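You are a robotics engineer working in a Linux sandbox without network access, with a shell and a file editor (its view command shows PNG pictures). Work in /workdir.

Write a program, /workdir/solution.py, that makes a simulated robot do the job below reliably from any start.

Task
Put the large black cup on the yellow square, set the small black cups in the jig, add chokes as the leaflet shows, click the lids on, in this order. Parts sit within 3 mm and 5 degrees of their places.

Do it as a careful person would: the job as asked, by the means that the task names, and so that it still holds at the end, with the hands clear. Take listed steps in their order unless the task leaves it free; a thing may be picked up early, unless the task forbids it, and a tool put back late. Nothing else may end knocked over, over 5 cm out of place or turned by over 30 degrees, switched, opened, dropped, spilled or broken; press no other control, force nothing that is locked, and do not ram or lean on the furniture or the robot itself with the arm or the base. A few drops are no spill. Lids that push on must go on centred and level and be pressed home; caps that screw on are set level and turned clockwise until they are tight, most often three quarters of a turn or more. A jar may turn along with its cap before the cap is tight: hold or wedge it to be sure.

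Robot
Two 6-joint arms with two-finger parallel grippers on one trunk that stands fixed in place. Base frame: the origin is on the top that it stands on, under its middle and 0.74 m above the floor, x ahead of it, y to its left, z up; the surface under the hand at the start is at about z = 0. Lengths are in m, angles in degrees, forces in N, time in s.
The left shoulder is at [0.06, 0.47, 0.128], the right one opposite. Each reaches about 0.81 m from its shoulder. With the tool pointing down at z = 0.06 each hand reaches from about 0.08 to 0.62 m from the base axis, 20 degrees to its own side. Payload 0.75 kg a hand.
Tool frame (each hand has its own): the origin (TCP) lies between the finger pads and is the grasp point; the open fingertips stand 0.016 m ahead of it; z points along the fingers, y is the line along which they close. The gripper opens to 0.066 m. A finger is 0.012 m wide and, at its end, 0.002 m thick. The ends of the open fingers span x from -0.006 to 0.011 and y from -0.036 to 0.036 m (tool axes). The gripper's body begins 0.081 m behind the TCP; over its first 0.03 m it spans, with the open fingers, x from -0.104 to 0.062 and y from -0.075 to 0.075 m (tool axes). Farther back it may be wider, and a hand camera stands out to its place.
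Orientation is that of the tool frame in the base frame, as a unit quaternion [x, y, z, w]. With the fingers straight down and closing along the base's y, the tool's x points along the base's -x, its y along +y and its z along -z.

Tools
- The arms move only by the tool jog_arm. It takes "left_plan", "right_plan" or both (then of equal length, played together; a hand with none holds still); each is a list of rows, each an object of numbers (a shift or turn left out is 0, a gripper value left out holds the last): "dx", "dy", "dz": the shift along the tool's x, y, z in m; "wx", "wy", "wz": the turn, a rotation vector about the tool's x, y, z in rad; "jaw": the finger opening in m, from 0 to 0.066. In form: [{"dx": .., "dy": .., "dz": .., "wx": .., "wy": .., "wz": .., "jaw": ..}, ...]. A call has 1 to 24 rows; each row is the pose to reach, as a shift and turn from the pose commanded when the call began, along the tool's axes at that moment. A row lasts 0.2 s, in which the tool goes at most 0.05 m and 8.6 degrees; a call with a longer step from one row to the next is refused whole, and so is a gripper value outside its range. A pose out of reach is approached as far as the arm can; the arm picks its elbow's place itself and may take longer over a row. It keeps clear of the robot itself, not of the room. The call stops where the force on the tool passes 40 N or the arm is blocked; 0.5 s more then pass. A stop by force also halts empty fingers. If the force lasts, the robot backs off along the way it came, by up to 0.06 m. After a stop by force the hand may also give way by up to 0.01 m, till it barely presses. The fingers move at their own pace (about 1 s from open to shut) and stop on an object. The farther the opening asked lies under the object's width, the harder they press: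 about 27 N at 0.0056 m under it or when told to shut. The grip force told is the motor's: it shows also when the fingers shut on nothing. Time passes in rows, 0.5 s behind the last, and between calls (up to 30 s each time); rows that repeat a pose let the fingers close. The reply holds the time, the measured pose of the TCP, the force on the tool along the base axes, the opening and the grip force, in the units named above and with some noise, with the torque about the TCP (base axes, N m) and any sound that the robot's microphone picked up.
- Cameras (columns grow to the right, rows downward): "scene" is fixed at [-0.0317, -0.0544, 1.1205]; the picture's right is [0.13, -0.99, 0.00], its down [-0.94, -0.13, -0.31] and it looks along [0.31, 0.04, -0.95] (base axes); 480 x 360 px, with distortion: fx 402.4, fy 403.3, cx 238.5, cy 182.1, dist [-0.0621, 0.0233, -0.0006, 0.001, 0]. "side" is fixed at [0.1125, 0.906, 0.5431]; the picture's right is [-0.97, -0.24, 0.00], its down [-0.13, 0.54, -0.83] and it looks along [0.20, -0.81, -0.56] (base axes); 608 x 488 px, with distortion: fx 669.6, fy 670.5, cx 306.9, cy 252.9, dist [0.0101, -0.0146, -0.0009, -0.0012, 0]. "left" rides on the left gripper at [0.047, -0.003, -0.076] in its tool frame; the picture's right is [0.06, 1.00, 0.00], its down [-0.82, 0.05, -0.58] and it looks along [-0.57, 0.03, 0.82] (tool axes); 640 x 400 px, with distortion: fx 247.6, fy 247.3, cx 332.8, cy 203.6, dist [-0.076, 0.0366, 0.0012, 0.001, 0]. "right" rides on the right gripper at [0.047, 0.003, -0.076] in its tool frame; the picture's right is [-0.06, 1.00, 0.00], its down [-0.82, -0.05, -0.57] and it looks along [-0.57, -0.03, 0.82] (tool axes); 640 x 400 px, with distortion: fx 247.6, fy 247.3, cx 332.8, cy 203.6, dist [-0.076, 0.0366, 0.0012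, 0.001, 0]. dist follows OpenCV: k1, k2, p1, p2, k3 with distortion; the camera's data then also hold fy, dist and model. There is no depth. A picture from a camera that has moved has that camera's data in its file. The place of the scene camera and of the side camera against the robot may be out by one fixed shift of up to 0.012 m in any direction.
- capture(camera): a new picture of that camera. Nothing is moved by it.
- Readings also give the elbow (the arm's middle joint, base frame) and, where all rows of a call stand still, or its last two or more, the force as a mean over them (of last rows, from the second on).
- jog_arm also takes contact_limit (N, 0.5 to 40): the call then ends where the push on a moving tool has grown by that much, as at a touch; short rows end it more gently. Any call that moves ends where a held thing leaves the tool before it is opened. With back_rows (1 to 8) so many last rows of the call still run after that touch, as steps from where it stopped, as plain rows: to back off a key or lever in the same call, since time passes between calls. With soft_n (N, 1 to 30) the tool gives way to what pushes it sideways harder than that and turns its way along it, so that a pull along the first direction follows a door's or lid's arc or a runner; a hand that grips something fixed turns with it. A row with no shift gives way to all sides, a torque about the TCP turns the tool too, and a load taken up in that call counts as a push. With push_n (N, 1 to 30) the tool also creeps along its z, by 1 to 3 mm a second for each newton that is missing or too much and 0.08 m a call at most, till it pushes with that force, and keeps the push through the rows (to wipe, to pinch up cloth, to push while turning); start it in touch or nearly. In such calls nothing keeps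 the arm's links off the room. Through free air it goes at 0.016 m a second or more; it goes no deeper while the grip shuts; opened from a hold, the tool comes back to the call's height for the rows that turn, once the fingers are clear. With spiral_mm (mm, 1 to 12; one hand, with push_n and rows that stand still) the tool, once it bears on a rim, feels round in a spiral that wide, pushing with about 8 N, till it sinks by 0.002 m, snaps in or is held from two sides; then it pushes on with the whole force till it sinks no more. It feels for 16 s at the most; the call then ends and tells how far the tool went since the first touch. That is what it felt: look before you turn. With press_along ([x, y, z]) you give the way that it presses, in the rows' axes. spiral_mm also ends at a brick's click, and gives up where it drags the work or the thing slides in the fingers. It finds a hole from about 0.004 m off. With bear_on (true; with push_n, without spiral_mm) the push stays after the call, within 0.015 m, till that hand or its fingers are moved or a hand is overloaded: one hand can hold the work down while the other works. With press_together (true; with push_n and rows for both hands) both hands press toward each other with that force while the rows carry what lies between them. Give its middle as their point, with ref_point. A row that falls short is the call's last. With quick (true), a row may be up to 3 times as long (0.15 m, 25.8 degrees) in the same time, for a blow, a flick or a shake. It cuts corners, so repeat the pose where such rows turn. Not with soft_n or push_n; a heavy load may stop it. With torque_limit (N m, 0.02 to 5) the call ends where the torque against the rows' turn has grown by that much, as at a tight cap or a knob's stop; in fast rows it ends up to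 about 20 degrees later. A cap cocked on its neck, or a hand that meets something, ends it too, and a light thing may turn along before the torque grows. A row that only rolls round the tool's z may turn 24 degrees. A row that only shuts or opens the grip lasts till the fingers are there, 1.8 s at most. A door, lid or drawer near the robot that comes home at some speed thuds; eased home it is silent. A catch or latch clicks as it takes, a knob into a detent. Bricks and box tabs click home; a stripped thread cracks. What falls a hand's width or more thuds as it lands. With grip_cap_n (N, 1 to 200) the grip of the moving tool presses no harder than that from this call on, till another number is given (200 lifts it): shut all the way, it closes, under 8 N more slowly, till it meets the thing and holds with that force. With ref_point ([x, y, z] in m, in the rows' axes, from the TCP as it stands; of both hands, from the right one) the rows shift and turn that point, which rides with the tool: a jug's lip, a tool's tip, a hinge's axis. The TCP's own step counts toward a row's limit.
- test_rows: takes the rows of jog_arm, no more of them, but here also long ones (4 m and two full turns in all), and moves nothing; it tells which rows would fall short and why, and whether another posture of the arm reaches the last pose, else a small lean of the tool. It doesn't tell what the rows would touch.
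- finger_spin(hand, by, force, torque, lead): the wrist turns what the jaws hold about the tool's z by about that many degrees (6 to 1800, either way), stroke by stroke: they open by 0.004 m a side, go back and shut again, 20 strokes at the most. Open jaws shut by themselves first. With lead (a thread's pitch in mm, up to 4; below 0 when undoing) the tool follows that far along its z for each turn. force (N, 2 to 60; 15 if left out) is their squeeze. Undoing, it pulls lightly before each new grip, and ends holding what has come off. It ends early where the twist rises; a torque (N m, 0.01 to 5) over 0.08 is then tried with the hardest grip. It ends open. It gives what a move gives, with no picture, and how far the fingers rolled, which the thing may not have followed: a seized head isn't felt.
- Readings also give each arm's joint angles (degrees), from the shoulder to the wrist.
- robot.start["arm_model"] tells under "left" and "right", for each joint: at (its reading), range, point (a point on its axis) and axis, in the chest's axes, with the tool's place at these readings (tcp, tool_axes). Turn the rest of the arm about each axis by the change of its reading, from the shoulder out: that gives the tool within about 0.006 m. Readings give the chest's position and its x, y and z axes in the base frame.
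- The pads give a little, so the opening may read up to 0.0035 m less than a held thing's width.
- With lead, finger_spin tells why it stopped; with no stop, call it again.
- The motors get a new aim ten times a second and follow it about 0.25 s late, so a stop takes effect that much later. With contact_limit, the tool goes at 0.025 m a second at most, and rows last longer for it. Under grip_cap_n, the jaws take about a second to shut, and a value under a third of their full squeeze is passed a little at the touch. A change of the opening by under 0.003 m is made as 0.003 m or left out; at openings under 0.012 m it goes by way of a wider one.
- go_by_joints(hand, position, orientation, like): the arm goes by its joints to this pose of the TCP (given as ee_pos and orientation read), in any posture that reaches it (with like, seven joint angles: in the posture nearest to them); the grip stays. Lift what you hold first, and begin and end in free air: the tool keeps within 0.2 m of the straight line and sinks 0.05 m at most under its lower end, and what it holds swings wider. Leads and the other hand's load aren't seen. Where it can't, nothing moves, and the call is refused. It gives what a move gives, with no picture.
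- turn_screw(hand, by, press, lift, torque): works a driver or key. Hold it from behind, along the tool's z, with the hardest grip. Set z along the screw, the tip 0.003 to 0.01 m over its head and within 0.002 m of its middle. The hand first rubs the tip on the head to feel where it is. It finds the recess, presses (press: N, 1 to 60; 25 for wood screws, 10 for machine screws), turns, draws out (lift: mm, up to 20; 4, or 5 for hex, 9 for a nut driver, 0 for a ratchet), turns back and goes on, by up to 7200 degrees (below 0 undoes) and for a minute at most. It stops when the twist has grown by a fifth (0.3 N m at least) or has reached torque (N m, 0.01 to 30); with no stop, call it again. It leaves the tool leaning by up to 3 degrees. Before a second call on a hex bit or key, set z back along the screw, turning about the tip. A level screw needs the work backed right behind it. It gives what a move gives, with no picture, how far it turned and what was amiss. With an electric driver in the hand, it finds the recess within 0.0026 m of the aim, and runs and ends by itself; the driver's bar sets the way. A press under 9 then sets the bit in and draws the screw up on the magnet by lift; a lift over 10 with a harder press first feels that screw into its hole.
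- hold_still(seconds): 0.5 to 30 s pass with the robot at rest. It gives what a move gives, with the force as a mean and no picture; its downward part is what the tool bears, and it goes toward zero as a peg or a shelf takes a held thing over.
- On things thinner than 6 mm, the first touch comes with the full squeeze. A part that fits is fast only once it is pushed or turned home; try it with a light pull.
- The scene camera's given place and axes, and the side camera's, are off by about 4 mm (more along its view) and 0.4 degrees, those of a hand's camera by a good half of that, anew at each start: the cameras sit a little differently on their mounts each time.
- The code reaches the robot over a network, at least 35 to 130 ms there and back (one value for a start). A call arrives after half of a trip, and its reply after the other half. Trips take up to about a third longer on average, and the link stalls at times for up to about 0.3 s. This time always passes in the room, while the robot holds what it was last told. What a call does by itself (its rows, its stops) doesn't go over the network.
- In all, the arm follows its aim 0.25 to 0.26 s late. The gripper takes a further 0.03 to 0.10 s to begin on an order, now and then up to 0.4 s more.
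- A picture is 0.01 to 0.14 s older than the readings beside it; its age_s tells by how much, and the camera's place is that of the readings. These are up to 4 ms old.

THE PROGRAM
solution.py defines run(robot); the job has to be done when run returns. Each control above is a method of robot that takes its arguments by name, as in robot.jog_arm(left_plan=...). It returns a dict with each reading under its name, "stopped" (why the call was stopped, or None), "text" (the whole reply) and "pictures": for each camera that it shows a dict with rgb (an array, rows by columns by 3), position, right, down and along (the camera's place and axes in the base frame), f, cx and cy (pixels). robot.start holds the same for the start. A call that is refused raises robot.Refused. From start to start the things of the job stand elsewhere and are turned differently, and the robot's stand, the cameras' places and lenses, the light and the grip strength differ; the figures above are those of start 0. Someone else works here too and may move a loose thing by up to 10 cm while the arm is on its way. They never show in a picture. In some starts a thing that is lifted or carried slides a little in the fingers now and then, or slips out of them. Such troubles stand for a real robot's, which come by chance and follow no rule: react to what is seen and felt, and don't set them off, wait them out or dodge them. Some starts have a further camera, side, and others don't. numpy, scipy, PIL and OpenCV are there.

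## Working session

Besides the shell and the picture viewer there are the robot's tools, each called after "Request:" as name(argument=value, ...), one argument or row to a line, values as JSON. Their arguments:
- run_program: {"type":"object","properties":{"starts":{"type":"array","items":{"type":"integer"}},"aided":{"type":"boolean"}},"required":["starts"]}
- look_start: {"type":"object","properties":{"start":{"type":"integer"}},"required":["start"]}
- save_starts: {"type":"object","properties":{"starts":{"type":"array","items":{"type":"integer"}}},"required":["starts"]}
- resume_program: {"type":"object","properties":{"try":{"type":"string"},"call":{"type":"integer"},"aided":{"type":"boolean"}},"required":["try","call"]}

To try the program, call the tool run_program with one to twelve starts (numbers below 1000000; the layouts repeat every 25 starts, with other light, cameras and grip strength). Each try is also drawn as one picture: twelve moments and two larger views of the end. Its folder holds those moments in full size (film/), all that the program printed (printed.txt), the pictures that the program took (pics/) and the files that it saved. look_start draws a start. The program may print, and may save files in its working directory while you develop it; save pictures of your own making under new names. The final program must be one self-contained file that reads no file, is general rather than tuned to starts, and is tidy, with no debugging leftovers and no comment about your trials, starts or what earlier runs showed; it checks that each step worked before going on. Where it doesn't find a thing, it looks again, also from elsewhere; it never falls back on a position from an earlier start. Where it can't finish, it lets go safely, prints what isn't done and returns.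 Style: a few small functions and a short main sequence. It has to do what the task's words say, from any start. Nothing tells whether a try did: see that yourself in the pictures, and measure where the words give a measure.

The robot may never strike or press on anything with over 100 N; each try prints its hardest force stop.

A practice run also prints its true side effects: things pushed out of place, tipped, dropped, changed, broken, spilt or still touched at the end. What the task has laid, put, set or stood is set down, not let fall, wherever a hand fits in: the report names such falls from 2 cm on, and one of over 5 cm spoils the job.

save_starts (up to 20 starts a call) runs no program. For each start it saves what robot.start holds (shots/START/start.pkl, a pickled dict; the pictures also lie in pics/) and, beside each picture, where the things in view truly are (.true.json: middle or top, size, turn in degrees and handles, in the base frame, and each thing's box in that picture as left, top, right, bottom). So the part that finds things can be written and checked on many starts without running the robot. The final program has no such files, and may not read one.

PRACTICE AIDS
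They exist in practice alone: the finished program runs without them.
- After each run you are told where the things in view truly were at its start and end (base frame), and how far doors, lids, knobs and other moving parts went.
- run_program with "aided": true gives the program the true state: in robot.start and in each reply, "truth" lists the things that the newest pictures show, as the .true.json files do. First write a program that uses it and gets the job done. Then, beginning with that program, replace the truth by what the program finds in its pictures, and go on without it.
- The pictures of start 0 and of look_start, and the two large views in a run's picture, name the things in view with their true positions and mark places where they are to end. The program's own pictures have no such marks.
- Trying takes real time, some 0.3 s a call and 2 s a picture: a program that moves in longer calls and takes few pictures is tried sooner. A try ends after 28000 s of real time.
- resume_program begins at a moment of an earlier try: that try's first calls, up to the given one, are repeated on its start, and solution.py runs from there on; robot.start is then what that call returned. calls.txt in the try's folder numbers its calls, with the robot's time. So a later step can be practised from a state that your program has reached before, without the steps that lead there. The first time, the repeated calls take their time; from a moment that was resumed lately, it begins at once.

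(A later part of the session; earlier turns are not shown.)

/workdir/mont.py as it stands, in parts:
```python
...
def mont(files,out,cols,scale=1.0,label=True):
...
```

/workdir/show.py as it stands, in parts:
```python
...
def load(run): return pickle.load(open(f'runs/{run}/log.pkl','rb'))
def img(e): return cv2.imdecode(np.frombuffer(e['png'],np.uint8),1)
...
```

```bash
cd /workdir; cat src/c_view.py src/z_debug.py e3.py e4run.py; cat show.py stats.py camlib.py mont.py
```

```text
# ---------------------------------------------------------------- pictures

def camera_pose(picture):
    axes = np.array([picture["right"], picture["down"], picture["along"]]).T
    return frame(Rotation.from_matrix(axes).as_matrix(), picture["position"])


class View:
    """A white-balanced picture with its lens and its pose."""

    def __init__(self, picture):
        self.picture, self.pose = picture, camera_pose(picture)
        self.focal = np.array([picture["f"], picture.get("fy", picture["f"])])
        self.middle = np.array([picture["cx"], picture["cy"]])
        self.dist = np.array(picture.get("dist", np.zeros(5)), float)
        rgb = picture["rgb"].astype(np.float32)
        grey = rgb.mean(2)
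        plain = (grey > 55) & (grey < 190) & (np.ptp(rgb, axis=2) < 0.3 * grey)
        self.rgb = rgb / np.median(rgb[plain] / grey[plain, None], 0)
        self.grey = self.rgb.mean(2)

    def pixels(self, points):
        """Where points of the base frame show in the picture."""
        local = (np.asarray(points) - self.pose[:3, 3]) @ self.pose[:3, :3]
        x, y = np.moveaxis(np.clip(local[..., :2] / np.maximum(local[..., 2:], 1e-3), -3, 3), -1, 0)
        k1, k2, p1, p2, k3 = self.dist
        r2 = x * x + y * y
        grow = 1 + r2 * (k1 + r2 * (k2 + r2 * k3))
        return self.middle + self.focal * np.stack([x * grow + 2 * p1 * x * y + p2 * (r2 + 2 * x * x),
                                                    y * grow + 2 * p2 * x * y + p1 * (r2 + 2 * y * y)], -1)

    def on_plane(self, pixels, z):
        """The points at height z that show at these pixels."""
        flat = ((np.reshape(pixels, (-1, 1, 2)) - self.middle) / self.focal).astype(float)
        flat = cv2.undistortPoints(flat, np.eye(3), self.dist)[:, 0]
        rays = np.c_[flat, np.ones(len(flat))] @ self.pose[:3, :3].T
        return self.pose[:3, 3] + rays * (z - self.pose[2, 3]) / np.minimum(rays[:, 2:], -1e-3)

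    def tint(self, colour):
        r, g, b = np.moveaxis(self.rgb, 2, 0)
        if colour == "yellow":
            return np.minimum(r, g) - b
        main, one, other = {"red": (r, g, b), "green": (g, r, b), "blue": (b, r, g)}[colour]
        return main - np.maximum(one, other)


def sample(image, pixels):
    """The image's values at pixels; NaN outside it."""
    grid = pixels.reshape(-1, pixels.shape[-2], 2).astype(np.float32)
    values = cv2.remap(image, grid, None, cv2.INTER_LINEAR, borderMode=cv2.BORDER_CONSTANT, borderValue=np.nan)
    return values.reshape(pixels.shape[:-1])


def find_edges(image, pixels, normals, reach, least):
    """Along each normal, the place where the image falls most, and whether it falls by at least so much."""
    steps = np.arange(-reach - 2, reach + 2.01, 0.5)
    profile = sample(image, pixels[:, None] + steps[:, None] * normals[:, None])
    fall = np.nan_to_num(profile[:, :-4] - profile[:, 4:])
    best = np.argmax(fall[:, 1:-1], 1) + 1
    before, peak, after = (fall[np.arange(len(fall)), best + k] for k in (-1, 0, 1))
    along = steps[best + 2] + np.clip(0.25 * (before - after) / np.minimum(before - 2 * peak + after, -1e-6), -0.5, 0.5)
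    return pixels + along[:, None] * normals, (peak > least) & (peak >= before) & (peak >= after)


def edge_normals(view, points, along, outward):
    """Pixels of points on an edge, and the edge's normals there, pointing to the outward side."""
    pixels = view.pixels(points)
    tangent = view.pixels(points + 1e-4 * along) - pixels
    normals = tangent[:, ::-1] * (1, -1) / (np.linalg.norm(tangent, axis=1, keepdims=True) + 1e-12)
    return pixels, normals * np.sign(((view.pixels(points + 1e-4 * outward) - pixels) * normals).sum(1))[:, None]


def fit_pose(view, guess, measure, doubt, reaches):
    """Move a model until its edges lie on the picture's.

    measure(pose, reach) gives model points, the edge pixels found for them and the normals;
    doubt is how far the guess may be off, by shift and turn. Returns the pose and the edges that agree.
    """
    doubt, move = np.asarray(doubt, float), np.zeros(6)
    for reach in reaches:
        points, found, normals = measure(guess @ twist(move * doubt), reach)

        def misses(trial):
            return ((view.pixels(apply(guess @ twist(trial * doubt), points)) - found) * normals).sum(1)
        for _ in range(4):
            miss = misses(move)
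            slope = np.array([misses(move + 1e-3 * unit) - miss for unit in np.eye(6)]).T / 1e-3
            weight = 1 / (1 + (miss / (0.15 + 0.15 * reach))**2)
            move -= np.linalg.solve(slope.T * weight @ slope + np.eye(6), slope.T * weight @ miss + move)
    good = abs(misses(move)) < 1.0
    return guess @ twist(move * doubt), (points[good], found[good], normals[good])


# ---------------------------------------------------------------- the jig

COLOURS = ("red", "blue", "green", "yellow")
PLATE_TOP, NEST_PITCH = 0.006, 0.09
BAND_RADIUS, NEST_RADIUS, NEST_HEIGHT = 0.041, 0.0326, 0.0113


class Jig:
    """The jig's pose (origin on the plate) and its nests by colour, in its own frame."""

    def __init__(self, pose, nests):
        self.pose, self.nests = pose, nests

    def nest(self, colour, pose=None):
        return (self.pose if pose is None else pose) @ frame(at=self.nests[colour])

    def fit(self, view, doubt, reaches):
        """The jig's pose as this view shows it, from the edges of the coloured bands."""
        tints = {colour: view.tint(colour) for colour in COLOURS}
        radial = circle(1, 0, 64)

        def measure(pose, reach):
            eye, edges = apply(inv(pose), view.pose[:3, 3]), []
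            for colour, middle in self.nests.items():
                for radius, sign in ((BAND_RADIUS, 1), (NEST_RADIUS, -1))[:1 + (reach < 4)]:
                    points = middle + radius * radial
                    pixels, normals = edge_normals(view, apply(pose, points), np.cross((0, 0, 1), radial) @ pose[:3, :3].T,
                                                   sign * radial @ pose[:3, :3].T)
                    found, ok = find_edges(tints[colour], pixels, normals, reach, 12)
                    over = points + (eye - points) * NEST_HEIGHT / eye[2] - middle
                    ok &= np.linalg.norm(over[:, :2], axis=1) > NEST_RADIUS + (0.003 if sign > 0 else 0.001)
                    ok &= sample(view.grey, found + 3 * normals) > 65
                    edges.append((points[ok], found[ok], normals[ok]))
            return [np.concatenate(column) for column in zip(*edges)]
        return fit_pose(view, self.pose, measure, doubt, reaches)

    def aim_view(self, view):
        """Turn a view's pose so that the bands fall roughly where the picture has them."""
        slides = np.mgrid[-60:61:3, -60:61:3].reshape(2, -1).T
        score = 0
        for colour in COLOURS:
            band = view.pixels(apply(self.nest(colour), circle(BAND_RADIUS - 0.003, 0, 24)))
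            tint = cv2.GaussianBlur(np.clip(view.tint(colour), 0, 40), (0, 0), 2)
            score = score + np.nan_to_num(sample(tint, band + slides[:, None])).sum(1)
        middle = self.pose[:3, 3]
        seen = view.on_plane(view.pixels(middle) + slides[np.argmax(score)], middle[2])[0]
        eye = view.pose[:3, 3]
        view.pose[:3, :3] = Rotation.align_vectors([middle - eye], [seen - eye])[0].as_matrix() @ view.pose[:3, :3]


def calibrate(arms, jig, sightings):
    """Fit joint offsets, camera mounts and the jig's pose to the band edges in the hands' pictures."""
    doubt = np.r_[[0.01, 0.01, 0.0005, RAD],
                  np.tile(np.r_[RAD * np.array([0.7, 0.7, 0.7, 2, 2, 3]), [0.002] * 3, [0.3 * RAD] * 3], 2)]
    rough = jig.pose

    def misses(scaled):
        x = scaled * doubt
        jig.pose = rough @ shift(*x[:3]) @ turn("z", x[3])
        for arm, own in zip(arms, x[4:].reshape(2, 12)):
            arm.offset, arm.mount = own[:6], arm.given_mount @ twist(own[6:])
        out = [scaled]
        for arm, view, (points, found, normals) in sightings:
            view.pose = forward(arm.side, view.reading + arm.offset) @ arm.mount
            out.append(0.3 * ((view.pixels(apply(jig.pose, points)) - found) * normals).sum(1))
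        return np.concatenate(out)
    left = misses(least_squares(misses, np.zeros(len(doubt))).x)[len(doubt):] / 0.3
    return np.sqrt(np.mean(left**2))


import pickle as _pk, time as _time
np.set_printoptions(precision=4, suppress=True, linewidth=170)
LOG = []
def note(*a): print(*a, flush=True)
def record(kind, arm, view=None, **kw):
    e = dict(kind=kind, side=arm.side, reading=arm.reading.copy(), aim=None if arm.aim is None else arm.aim.copy(), offset=arm.offset.copy(), mount=arm.mount.copy(), way=arm.way.copy(),
             reply={k: v for k, v in arm.reply.items() if k not in ('pictures', 'arm_model')}, **kw)
    if view is not None:
        e['pic'] = {k: v for k, v in view.picture.items() if k != 'rgb'}; e['pose'] = view.pose.copy(); e['png'] = cv2.imencode('.png', view.picture['rgb'])[1].tobytes()
    LOG.append(e)
def tag(t, **kw): LOG[-1].update(tag=t, **kw)
def dump(): _pk.dump(LOG, open('log.pkl', 'wb'))
def mm(v): return np.round(np.asarray(v) * 1000, 1)
def deg(v): return np.round(np.degrees(v), 2)
def park(a):
    sg=1 if a.side=='left' else -1
    a.glide(shift(0.30,sg*0.5,0.26)@facing(0),0.045)
def calib(robot,arms,jy):
    jig=Jig(shift(0.30,jy,PLATE_TOP),{c:np.array([x,y,0])*NEST_PITCH/2 for c,(x,y) in {'red':(1,1),'blue':(1,-1),'yellow':(-1,1),'green':(-1,-1)}.items()})
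    S=[]
    for a in arms:
        sg=1 if a.side=='left' else -1
        for yaw,tilt,h,roll in [(-20,10,.20,0),(10,25,.24,0),(20,5,.27,10),(-50,35,.18,0),(-60,15,.18,-10),(-110,25,.2,0),(-130,10,.24,10),(-70,10,.3,0)]:
            R=facing(sg*yaw*RAD,tilt*RAD)@turn('x',sg*roll*RAD)
            v=R[:3,:3]@[-np.sin(.27),0,np.cos(.27)]
            T=frame(at=jig.pose[:3,3]+v*h/v[2])@R@shift(-0.047,0,0.076)
            q=joints(a.side,T)
            if q[2]<0.45 or T[2,3]<0.125: note('skip',yaw,T[:3,3],deg(q)); continue
            a.glide(T,0.045);v=a.look();jig.aim_view(v)
            p,E=jig.fit(v,[.02]*3+[.1]*3,(10,6,4,3,2));S.append((a,v,E));note(a.side,len(E[0]),T[:3,3],deg(q),deg(q-a.q))
        park(a)
    t=_time.time();r=calibrate(arms,jig,S)
    note('rms',r,'jig',mm(jig.pose[:3,3]),deg(untwist(jig.pose)[5]),_time.time()-t)
    for a in arms: note(a.side,deg(a.offset),mm(a.mount[:3,3]),'\n',deg(a.lead.T))
    return jig
def radial(a,p): d=np.asarray(p)[:2]-SHOULDER[a.side][:2];return np.arctan2(d[1],d[0])
def snap(a,t):
    v=a.look();tag(t);return v
def state(a,T,t=''):
    r=a.reply;s=a.side
    note(t,'at',mm(a.pose[:3,3]),'err',mm((a.pose-T)[:3,3]),'F',r.get(s+'_mean force'),'w',a.width,r[s+'_grasp_force'],[(k,v) for k,v in r.items() if 'sound' in k or 'hear' in k])
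def tpick(a,p,z,tilt,name,jaw=0.066,shut=0.0):
    R=facing(radial(a,p),tilt)@shift(-0.004,0,-0.016)
    T=lambda z:shift(p[0],p[1],z)@R
    a.glide(shift(z=max(0,0.11-a.pose[2,3]))@a.pose)
    a.glide(T(0.10),jaw=jaw);snap(a,name+' high');a.glide(T(z+0.04));snap(a,name+' mid');a.glide(T(z+0.02),0.01);snap(a,name+' low');a.glide(T(z),0.01);a.glide(T(z));state(a,T(z),'pre');snap(a,name+' pre')
    a.grip(shut);state(a,T(z),'shut');snap(a,name+' shut');a.glide(T(0.1),0.02);state(a,T(0.1),'up');snap(a,name+' up')
def tplace(a,n,z0,z1,tilt,name,dz=0.002,other=None):
    R=facing(radial(a,n[:3,3]),tilt)@shift(-0.004,0,-0.016)
    T=lambda z:shift(n[0,3],n[1,3],z)@R
    a.glide(T(0.1));snap(a,name+' over');a.glide(T(z0+0.015));snap(a,name+' hover');a.glide(T(z0));a.glide(T(z0));snap(a,name+' near')
    if other: snap(other,name+' side')
    for z in np.arange(z0,z1,-dz):
        a.follow([T(z)],learn=False);state(a,T(z),name)
    snap(a,name+' down')
    if other: snap(other,name+' side down')
    return T
def run(robot):
  try:
    tr=robot.start['truth'];sq=[t for t in tr if t['name']=='yellow square'][0]['top']
    arms=L,R=[Arm(robot,s) for s in SHOULDER]
    for a in arms: park(a)
    jig=calib(robot,arms,sq[1]+0.33)
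    n=jig.nest('yellow')
    R.glide(shift(0.25,-0.17,0.2)@facing(90*RAD,30*RAD));R.glide(shift(0.25,-0.07,0.1)@facing(90*RAD,45*RAD))
    tpick(L,(0.312,0.194),0.02,5*RAD,'cup')
    T=tplace(L,n,0.045,0.016,5*RAD,'cup',other=R)
    L.grip(0.066);L.glide(T(0.1),0.01);snap(L,'cup left');note([t for t in robot.capture(camera='left')['truth'] if t['name']=='small black cup'])
    tpick(L,(0.336,0.317),0.016,5*RAD,'choke')
    T=tplace(L,n,0.066,0.034,5*RAD,'choke',other=R)
    L.grip(0.055);state(L,T(0.04),'open');L.glide(T(0.1),0.01);snap(L,'choke left');note([t for t in robot.capture(camera='left')['truth'] if t['name']=='red choke'])
    park(L);R.glide(shift(0.25,-0.17,0.2)@facing(90*RAD,30*RAD))
    tpick(R,(0.225,-0.183),0.012,10*RAD,'lid',jaw=0.04)
    L.glide(shift(0.25,0.27,0.2)@facing(-90*RAD,30*RAD));L.glide(shift(0.255,0.13,0.06)@facing(-90*RAD,50*RAD))
    R.glide(shift(0.255,0.04,0.15)@facing(70*RAD,10*RAD));snap(L,'lid under')
    T=tplace(R,n,0.062,0.0,10*RAD,'lid',dz=0.003,other=L)
    note(R.reply['text'])
    R.glide(T(0.045),0.01);R.grip(0.04);R.glide(T(0.1),0.01);snap(R,'lid left');snap(L,'lid left side');note([t for t in robot.capture(camera='right')['truth'] if t['name']=='cream lid'])
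  finally: dump()
import sys,pickle,cv2,numpy as np
from mont import mont
def load(run): return pickle.load(open(f'runs/{run}/log.pkl','rb'))
def img(e): return cv2.imdecode(np.frombuffer(e['png'],np.uint8),1)
if __name__=='__main__':
    L=load(sys.argv[1]);cols=int(sys.argv[2]);sc=float(sys.argv[3]);crop=eval(sys.argv[4]);ims=[]
    for i,e in enumerate(L):
        if 'png' in e and any(str(i)==a or (not a.isdigit() and e.get('tag','').startswith(a)) for a in sys.argv[5:]):
            im=img(e)[...,::-1]
            if crop: im=im[crop[1]:crop[3],crop[0]:crop[2]]
            im=cv2.resize(im,None,fx=sc,fy=sc,interpolation=cv2.INTER_CUBIC if sc>1 else cv2.INTER_AREA);cv2.putText(im,f"{i} {e['side']} {e.get('tag','')}",(3,14),0,0.5,(0,255,255),1);ims.append(im)
    mont(ims,'v/a.png',cols)
import json,glob,pickle,numpy as np,cv2
def truth(s):
    T={}
    for f in glob.glob(f'shots/{s}/pics/*.true.json'):
        for t in json.load(open(f))['things']:
            c=t.get('centre',t.get('top'))
            T[(t['name'],tuple(c))]=t
    return list(T.values())
if __name__=='__main__':
  for s in range(40):
    st=pickle.load(open(f'shots/{s}/start.pkl','rb'))
    T=truth(s)
    d={}
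    for t in T: d.setdefault(t['name'],[]).append(t)
    print(s,'L',st['left_ee_pos'],'R',st['right_ee_pos'],list(st['pictures']),[p['rgb'].shape[:2] for p in st['pictures'].values()], st['pictures']['scene']['position'])
    if s<27:
      print('    big',d['large black cup'][0]['centre'],d['large black cup'][0]['size'],'sq',d['yellow square'][0]['top'],d['yellow square'][0]['yaw'],'leaf',d['leaflet'][0]['centre'],d['leaflet'][0]['yaw'], {k:len(v) for k,v in d.items() if len(v)!=1})
  allp={}
  for s in range(40):
    for t in truth(s): allp.setdefault(t['name'],[]).append(t.get('centre',t.get('top'))+t['size'])
  for k,v in allp.items(): print(k,np.min(v,0),np.max(v,0))
import numpy as np,cv2
def Rof(p): return np.array([p['right'],p['down'],p['along']],float)
def K(p): return np.array([[p['f'],0,p['cx']],[0,p.get('fy',p['f']),p['cy']],[0,0,1.]])
def project(p,X):
    X=np.asarray(X,float)
    c=(X-p['position'])@Rof(p).T
    x,y=c[...,0]/c[...,2],c[...,1]/c[...,2]
    k1,k2,p1,p2,k3=p['dist']; r2=x*x+y*y
    g=1+k1*r2+k2*r2*r2+k3*r2**3
    u=x*g+2*p1*x*y+p2*(r2+2*x*x); v=y*g+p1*(r2+2*y*y)+2*p2*x*y
    return np.stack([p['f']*u+p['cx'],p['fy']*v+p['cy']],-1)
def ortho(p,x0,x1,y0,y1,res,z=0):
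    xs=np.arange(x1,x0,-res);ys=np.arange(y1,y0,-res)
    X,Y=np.meshgrid(xs,ys,indexing='ij')
    uv=project(p,np.stack([X,Y,np.full_like(X,z)],-1)).astype(np.float32)
    return cv2.remap(p['rgb'],uv[...,0],uv[...,1],cv2.INTER_CUBIC)
import sys,cv2,numpy as np
def mont(files,out,cols,scale=1.0,label=True):
    ims=[]
    for f in files:
        im=cv2.imread(f) if isinstance(f,str) else f
        if scale!=1: im=cv2.resize(im,None,fx=scale,fy=scale,interpolation=cv2.INTER_CUBIC if scale>1 else cv2.INTER_AREA)
        if label and isinstance(f,str): cv2.putText(im,f[-28:],(3,12),0,0.4,(0,255,255),1)
        ims.append(im)
    h=max(i.shape[0] for i in ims);w=max(i.shape[1] for i in ims)
    rows=(len(ims)+cols-1)//cols
    M=np.zeros((rows*h,cols*w,3),np.uint8)
    for k,i in enumerate(ims): M[k//cols*h:k//cols*h+i.shape[0],k%cols*w:k%cols*w+i.shape[1]]=i
    cv2.imwrite(out,M)
if __name__=='__main__':
    mont(sys.argv[4:],sys.argv[1],int(sys.argv[2]),float(sys.argv[3]))
```

```bash
cd /workdir; cat runs/007_start5/printed.txt | cut -c1-220 | head -120; python show.py 007_start5 3 1 None 'lid high' 'lid mid' 'lid pre' 'lid shut' 'lid up' 'lid under' 'lid hover' 'lid near' 'lid side'
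```

```text
left 244 [0.2664 0.0122 0.1393] [-68.71  36.29  61.07   7.72  76.12 -50.14] [-0.11 -0.31  0.08 -0.12 -0.07 -0.15]
left 282 [ 0.1719 -0.0226  0.197 ] [-86.75  43.18  41.65  25.05  97.54 -93.94] [ 0.14  0.15 -0.01  0.19  0.09 -0.05]
left 298 [0.242  0.017  0.2055] [-70.13  30.1   58.19   5.    81.71 -89.98] [-0.09 -0.15 -0.26  0.07  0.22 -0.28]
left 290 [0.2126 0.1042 0.1507] [-74.16   2.56 110.84  23.35  36.32 -39.35] [ 0.13  0.07  0.16 -0.27 -0.58  0.26]
left 238 [0.2596 0.0253 0.1259] [-70.98  29.85  75.09  14.24  62.93 -17.45] [ 0.12 -0.06  0.03  0.24 -0.06  0.14]
left 274 [0.3328 0.0901 0.157 ] [-44.89  25.78  76.8  -24.38  68.22  72.44] [ 0.06 -0.34  0.69 -0.38 -0.53  0.16]
skip -130 [0.3607 0.0225 0.1805] [-51.79  66.44   0.   -13.66 120.76  72.81]
left 301 [0.2715 0.0784 0.2393] [-60.93  21.42  64.12  -1.58  84.59   9.09] [-0.02 -0.26  0.32  0.14 -0.33 -0.21]
right 233 [ 0.2664 -0.0122  0.1393] [68.71 36.29 61.07 -7.72 76.12 50.14] [-0.1  -0.21 -0.05  0.28 -0.05 -0.1 ]
right 285 [0.1719 0.0226 0.197 ] [ 86.75  43.18  41.65 -25.05  97.54  93.94] [ 0.01 -0.03  0.23 -0.34 -0.2   0.28]
right 298 [ 0.242  -0.017   0.2055] [70.13 30.1  58.19 -5.   81.71 89.98] [ 0.18 -0.34  0.02 -0.24 -0.02  0.14]
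right 281 [ 0.2126 -0.1042  0.1507] [ 74.16   2.56 110.84 -23.35  36.32  39.35] [-0.3   0.17 -0.06  0.7  -0.41 -0.78]
right 226 [ 0.2596 -0.0253  0.1259] [ 70.98  29.85  75.09 -14.24  62.93  17.45] [-0.09  0.22 -0.27  0.   -0.06 -0.23]
right 233 [ 0.3328 -0.0901  0.157 ] [ 44.89  25.78  76.8   24.38  68.22 -72.44] [-0.02  0.47 -0.78  0.27  0.47  0.16]
skip -130 [ 0.3607 -0.0225  0.1805] [ 51.79  66.44   0.    13.66 120.76 -72.81]
right 287 [ 0.2715 -0.0784  0.2393] [60.93 21.42 64.12  1.58 84.59 -9.09] [-0.16  0.21 -0.3   0.05  0.07  0.01]
rms 0.23891942227192364 jig [294.3  -0.1   6.1] 0.13 0.2348771095275879
left [ 0.68 -0.05 -0.06 -1.07  1.09  3.63] [ 47.3  -2.5 -72.6] 
 [[-0.03 -0.14 -0.06 -0.08  0.07 -0.1 ]
 [ 0.   -1.43 -0.71  0.   -0.28  0.  ]
 [ 0.41  0.55  0.49  0.2   0.07  0.38]]
right [ 0.71  0.06  0.42 -1.16 -1.09  4.06] [ 48.4   4.2 -77.7] 
 [[ 0.06 -0.21 -0.01 -0.03 -0.1   0.14]
 [ 0.   -1.39 -0.67  0.   -0.31  0.  ]
 [ 0.29  0.52  0.45  0.11  0.12  0.43]]
pre at [312.9 192.9  34.9] err [-0.8  0.8 -1.3] F None w 0.066 0.0 []
shut at [312.3 192.4  34.9] err [-1.4  0.3 -1.4] F [-0.2, 1.43, 2.47] w 0.0506 33.3 []
up at [313.1 191.7 116. ] err [-0.6 -0.3 -0.3] F None w 0.0506 33.0 []
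cup at [250.1  42.8  60.3] err [-0.1  0.4 -1. ] F None w 0.0506 32.9 []
cup at [250.6  42.3  59.8] err [ 0.3 -0.1  0.5] F None w 0.0506 33.2 []
cup at [250.3  43.1  57.1] err [ 0.   0.7 -0.2] F None w 0.0506 33.2 []
cup at [250.5  42.4  55.7] err [ 0.2 -0.   0.4] F None w 0.0506 32.5 []
cup at [250.9  42.4  54.8] err [ 0.6 -0.   1.5] F None w 0.0506 33.3 []
cup at [251.   41.9  52.6] err [ 0.7 -0.5  1.3] F None w 0.0506 33.1 []
cup at [251.1  42.2  50.8] err [ 0.9 -0.2  1.5] F None w 0.0506 32.9 []
cup at [251.3  42.2  48.7] err [ 1.1 -0.2  1.4] F None w 0.0506 32.9 []
cup at [251.1  42.4  46.7] err [ 0.9 -0.   1.4] F None w 0.0506 32.9 []
cup at [250.7  42.1  44.1] err [ 0.5 -0.3  0.8] F None w 0.0506 32.9 []
cup at [250.8  41.7  42.7] err [ 0.5 -0.7  1.4] F None w 0.0506 33.6 []
cup at [250.8  41.6  42.6] err [ 0.5 -0.8  3.3] F None w 0.0506 32.8 []
cup at [251.2  41.6  42.6] err [ 0.9 -0.8  5.3] F None w 0.0506 32.7 []
cup at [251.3  41.3  42.6] err [ 1.  -1.1  7.3] F None w 0.0506 32.7 []
cup at [251.3  41.4  42.6] err [ 1.  -1.   9.3] F None w 0.0506 32.6 []
[{'name': 'small black cup', 'centre': [0.025, 0.247, 0.018], 'size': [0.052, 0.052, 0.036], 'yaw': -46.0, 'tilt': 0, 'foot_top_z': [0.0, 0.036]}, {'name': 'small black cup', 'centre': [0.15, -0.005, 0.018], 'size': [0.0
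pre at [337.7 315.4  32.9] err [-0.6 -0.3  0.6] F None w 0.0655 0.0 []
shut at [336.7 315.4  32.7] err [-1.6 -0.4  0.5] F [5.13, -1.53, -1.82] w 0.0 24.0 []
up at [337.8 315.9 115. ] err [-0.4  0.1 -1.3] F None w 0.0 24.2 []
choke at [250.4  43.6  81.3] err [ 0.2  1.2 -1. ] F None w 0.0 23.1 []
choke at [251.7  41.9  80.4] err [ 1.4 -0.5  0.1] F None w 0.0 23.8 []
choke at [251.6  42.1  78.9] err [ 1.3 -0.3  0.6] F None w 0.0 23.5 []
choke at [251.7  41.9  76.4] err [ 1.4 -0.5  0.1] F None w 0.0 23.8 []
choke at [251.3  42.4  75.8] err [ 1.  -0.   1.5] F None w 0.0 23.6 []
choke at [251.6  42.7  71.9] err [ 1.3  0.3 -0.4] F None w 0.0 24.0 []
choke at [251.7  42.7  71.5] err [1.4 0.3 1.2] F None w 0.0 24.0 []
choke at [250.4  40.9  70.1] err [ 0.2 -1.5  1.8] F None w 0.0 23.4 []
choke at [250.1  41.   66.6] err [-0.1 -1.4  0.3] F None w 0.0 23.3 []
choke at [250.5  41.   66. ] err [ 0.3 -1.4  1.7] F None w 0.0 24.1 []
choke at [250.3  41.2  62.7] err [ 0.  -1.2  0.4] F None w 0.0 23.9 []
choke at [250.4  41.4  60.9] err [ 0.1 -1.   0.6] F None w 0.0 23.4 []
choke at [250.7  41.2  60.8] err [ 0.4 -1.2  2.5] F None w 0.0 23.6 []
choke at [250.   41.4  56.5] err [-0.3 -1.   0.2] F None w 0.0 23.4 []
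choke at [251.1  41.6  54.8] err [ 0.8 -0.8  0.6] F None w 0.0 24.0 []
choke at [251.2  41.5  54. ] err [ 0.9 -0.9  1.7] F None w 0.0 23.7 []
open at [250.3  41.8  54. ] err [ 0.  -0.6 -2.3] F [3.04, -4.7, -0.36] w 0.0377 0.0 []
[{'name': 'red choke', 'centre': [0.314, 0.37, 0.011], 'size': [0.043, 0.043, 0.022], 'yaw': -39.0, 'tilt': 0, 'foot_top_z': [0.0, 0.022]}]
pre at [ 225.4 -182.2   28.4] err [-0.2 -0.2 -0.1] F None w 0.0401 0.0 []
shut at [ 225.  -182.    28.4] err [-0.6 -0.  -0.1] F [3.24, 4.94, -0.53] w 0.0175 33.0 []
up at [ 225.5 -182.4  115.6] err [-0.1 -0.4 -0.9] F None w 0.0175 32.5 []
lid at [249.8  46.5  79.8] err [0.2 0.7 1.3] F None w 0.0175 33.5 []
lid at [250.2  45.3  73.7] err [ 0.6 -0.6 -1.8] F None w 0.0175 33.1 []
lid at [250.2  44.6  73.7] err [ 0.6 -1.3  1.2] F None w 0.0175 33.4 []
lid at [251.2  46.1  70. ] err [1.6 0.2 0.6] F None w 0.0175 32.7 []
lid at [251.2  46.1  69.8] err [1.6 0.2 3.4] F None w 0.0175 33.0 []
lid at [251.7  47.5  68.9] err [2.1 1.6 5.4] F None w 0.0175 33.0 []
lid at [250.1  46.2  65.8] err [0.5 0.3 5.4] F None w 0.0175 33.1 []
lid at [251.5  47.1  64.7] err [1.9 1.2 7.2] F None w 0.0175 33.4 []
lid at [251.4  45.6  61.6] err [ 1.8 -0.2  7.2] F None w 0.0175 33.3 []
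lid at [248.9  45.1  48.8] err [-0.7 -0.8 -2.6] F None w 0.0175 33.3 []
lid at [249.4  46.4  49. ] err [-0.2  0.5  0.6] F None w 0.0175 32.9 []
lid at [249.2  45.4  44.6] err [-0.4 -0.5 -0.9] F None w 0.0175 33.2 []
lid at [249.4  45.7  43.3] err [-0.2 -0.2  0.8] F None w 0.0175 33.3 []
lid at [249.3  45.7  38.7] err [-0.3 -0.1 -0.8] F None w 0.0175 33.2 []
lid at [249.3  46.7  37.3] err [-0.4  0.8  0.8] F None w 0.0175 33.1 []
lid at [249.9  46.8  36. ] err [0.3 1.  2.5] F None w 0.0175 33.1 []
lid at [249.9  46.8  36. ] err [0.3 1.  5.5] F None w 0.0175 32.7 []
lid at [249.9  46.9  35.9] err [0.3 1.1 8.4] F None w 0.0175 32.3 []
lid at [249.8  46.9  35.9] err [ 0.2  1.1 11.4] F None w 0.0175 32.6 []
lid at [249.7  47.   35.8] err [ 0.1  1.1 14.3] F None w 0.0173 33.0 []
lid at [249.7  47.1  35.7] err [ 0.1  1.2 17.2] F None w 0.0173 33.3 []
clock: 233.5
left_ee_pos: [0.2554, 0.1284, 0.0551]
left_orientation: [0.631, 0.657, -0.294, 0.288]
left_wrist_force: [0.1, 1.2, 0.0]
left_torque: [0.09, 0.01, -0.02]
left_width: 0.0403
left_grasp_force: 0.1
left_joint angles: [44.7, 5.0, 0.0, 136.3, 90.2, 31.9, -121.9]
left_elbow: [0.121, 0.41, 0.422]
right_ee_pos: [0.2523, 0.0446, 0.038]
right_orientation: [-0.59, 0.803, 0.056, 0.07]
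right_wrist_force: [-2.6, -5.1, 19.5]
right_torque: [-0.41, 0.09, -0.03]
right_width: 0.0173
right_grasp_force: 33.3
right_joint angles: [69.1, 37.3, 0.0, 71.3, 1.1, 61.1, -4.0]
right_elbow: [0.1421, -0.2559, 0.33]
right joints allow a turn about the tool's z of: [180.0, -170.0]
chest position: [-0.0002, 0.0001, 0.128]
chest axes: [[1.0, 0.0, 0.0002], [0.0, 1.0, 0.0], [-0.0002, 0.0, 1.0]]
[{'name': 'cream lid', 'centre': [0.251, 0.045, 0.02], 'size': [0.052, 0.052, 0.023], 'yaw': -74.0, 'tilt': 0, 'foot_top_z': [0.008, 0.031]}, {'name': 'cream lid', 'centre': [0.305, -0.169, 0.012], 'size': [0.052, 0.052,
```

View /workdir/v/a.png

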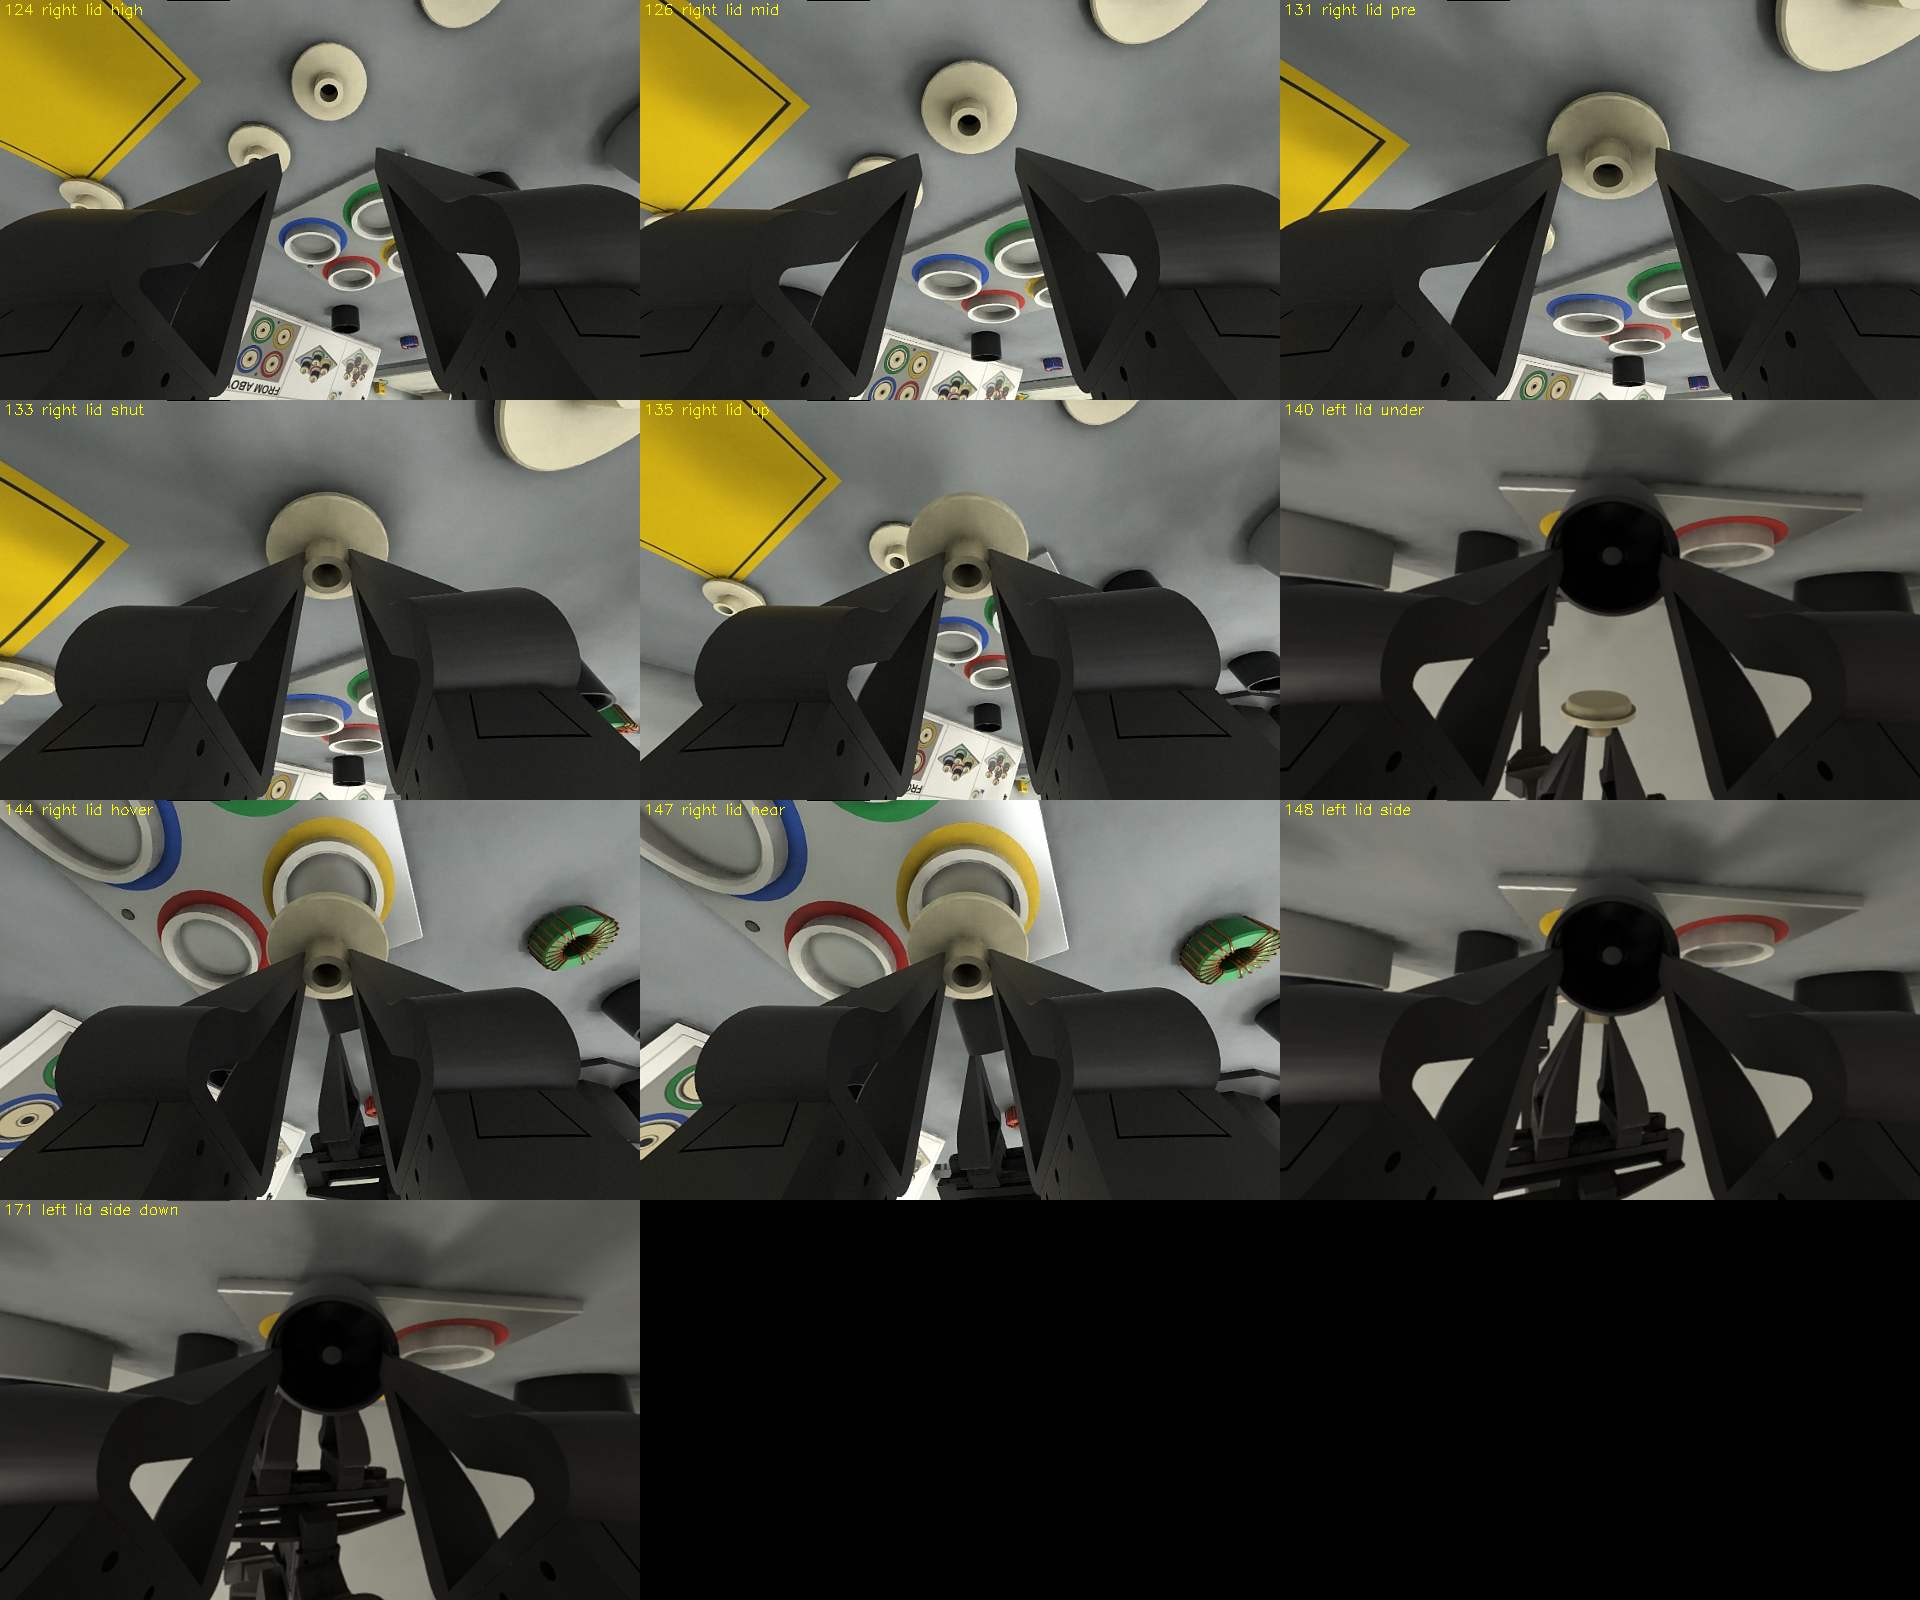

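View /workdir/start0/pics/000_side.png

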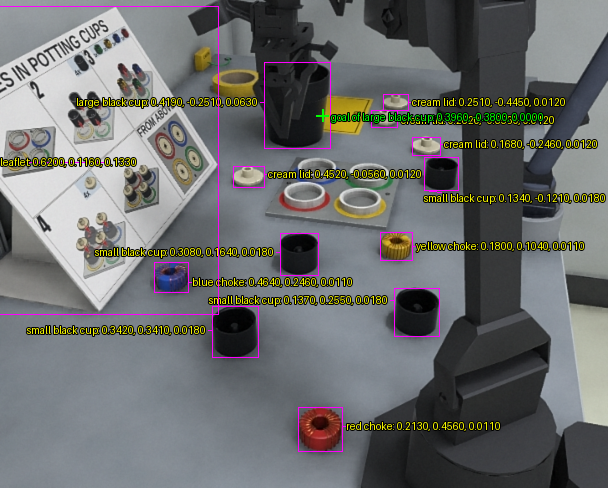

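```bash
cd /workdir; python - <<'E'
from show import *
L=load('007_start5')
ims=[]
for i,c in [(140,(270,260,370,360)),(147,(520,80,640,200)),(131,(250,80,410,240)),(171,(250,80,410,240))]:
    im=img(L[i])[...,::-1][c[1]:c[3],c[0]:c[2]]
    if i==171: im=np.clip(im.astype(float)*4,0,255).astype(np.uint8)
    ims.append(cv2.resize(im,(700,700),interpolation=cv2.INTER_CUBIC))
mont(ims,'v/a.png',2)
E
```

```text
(no output)
```

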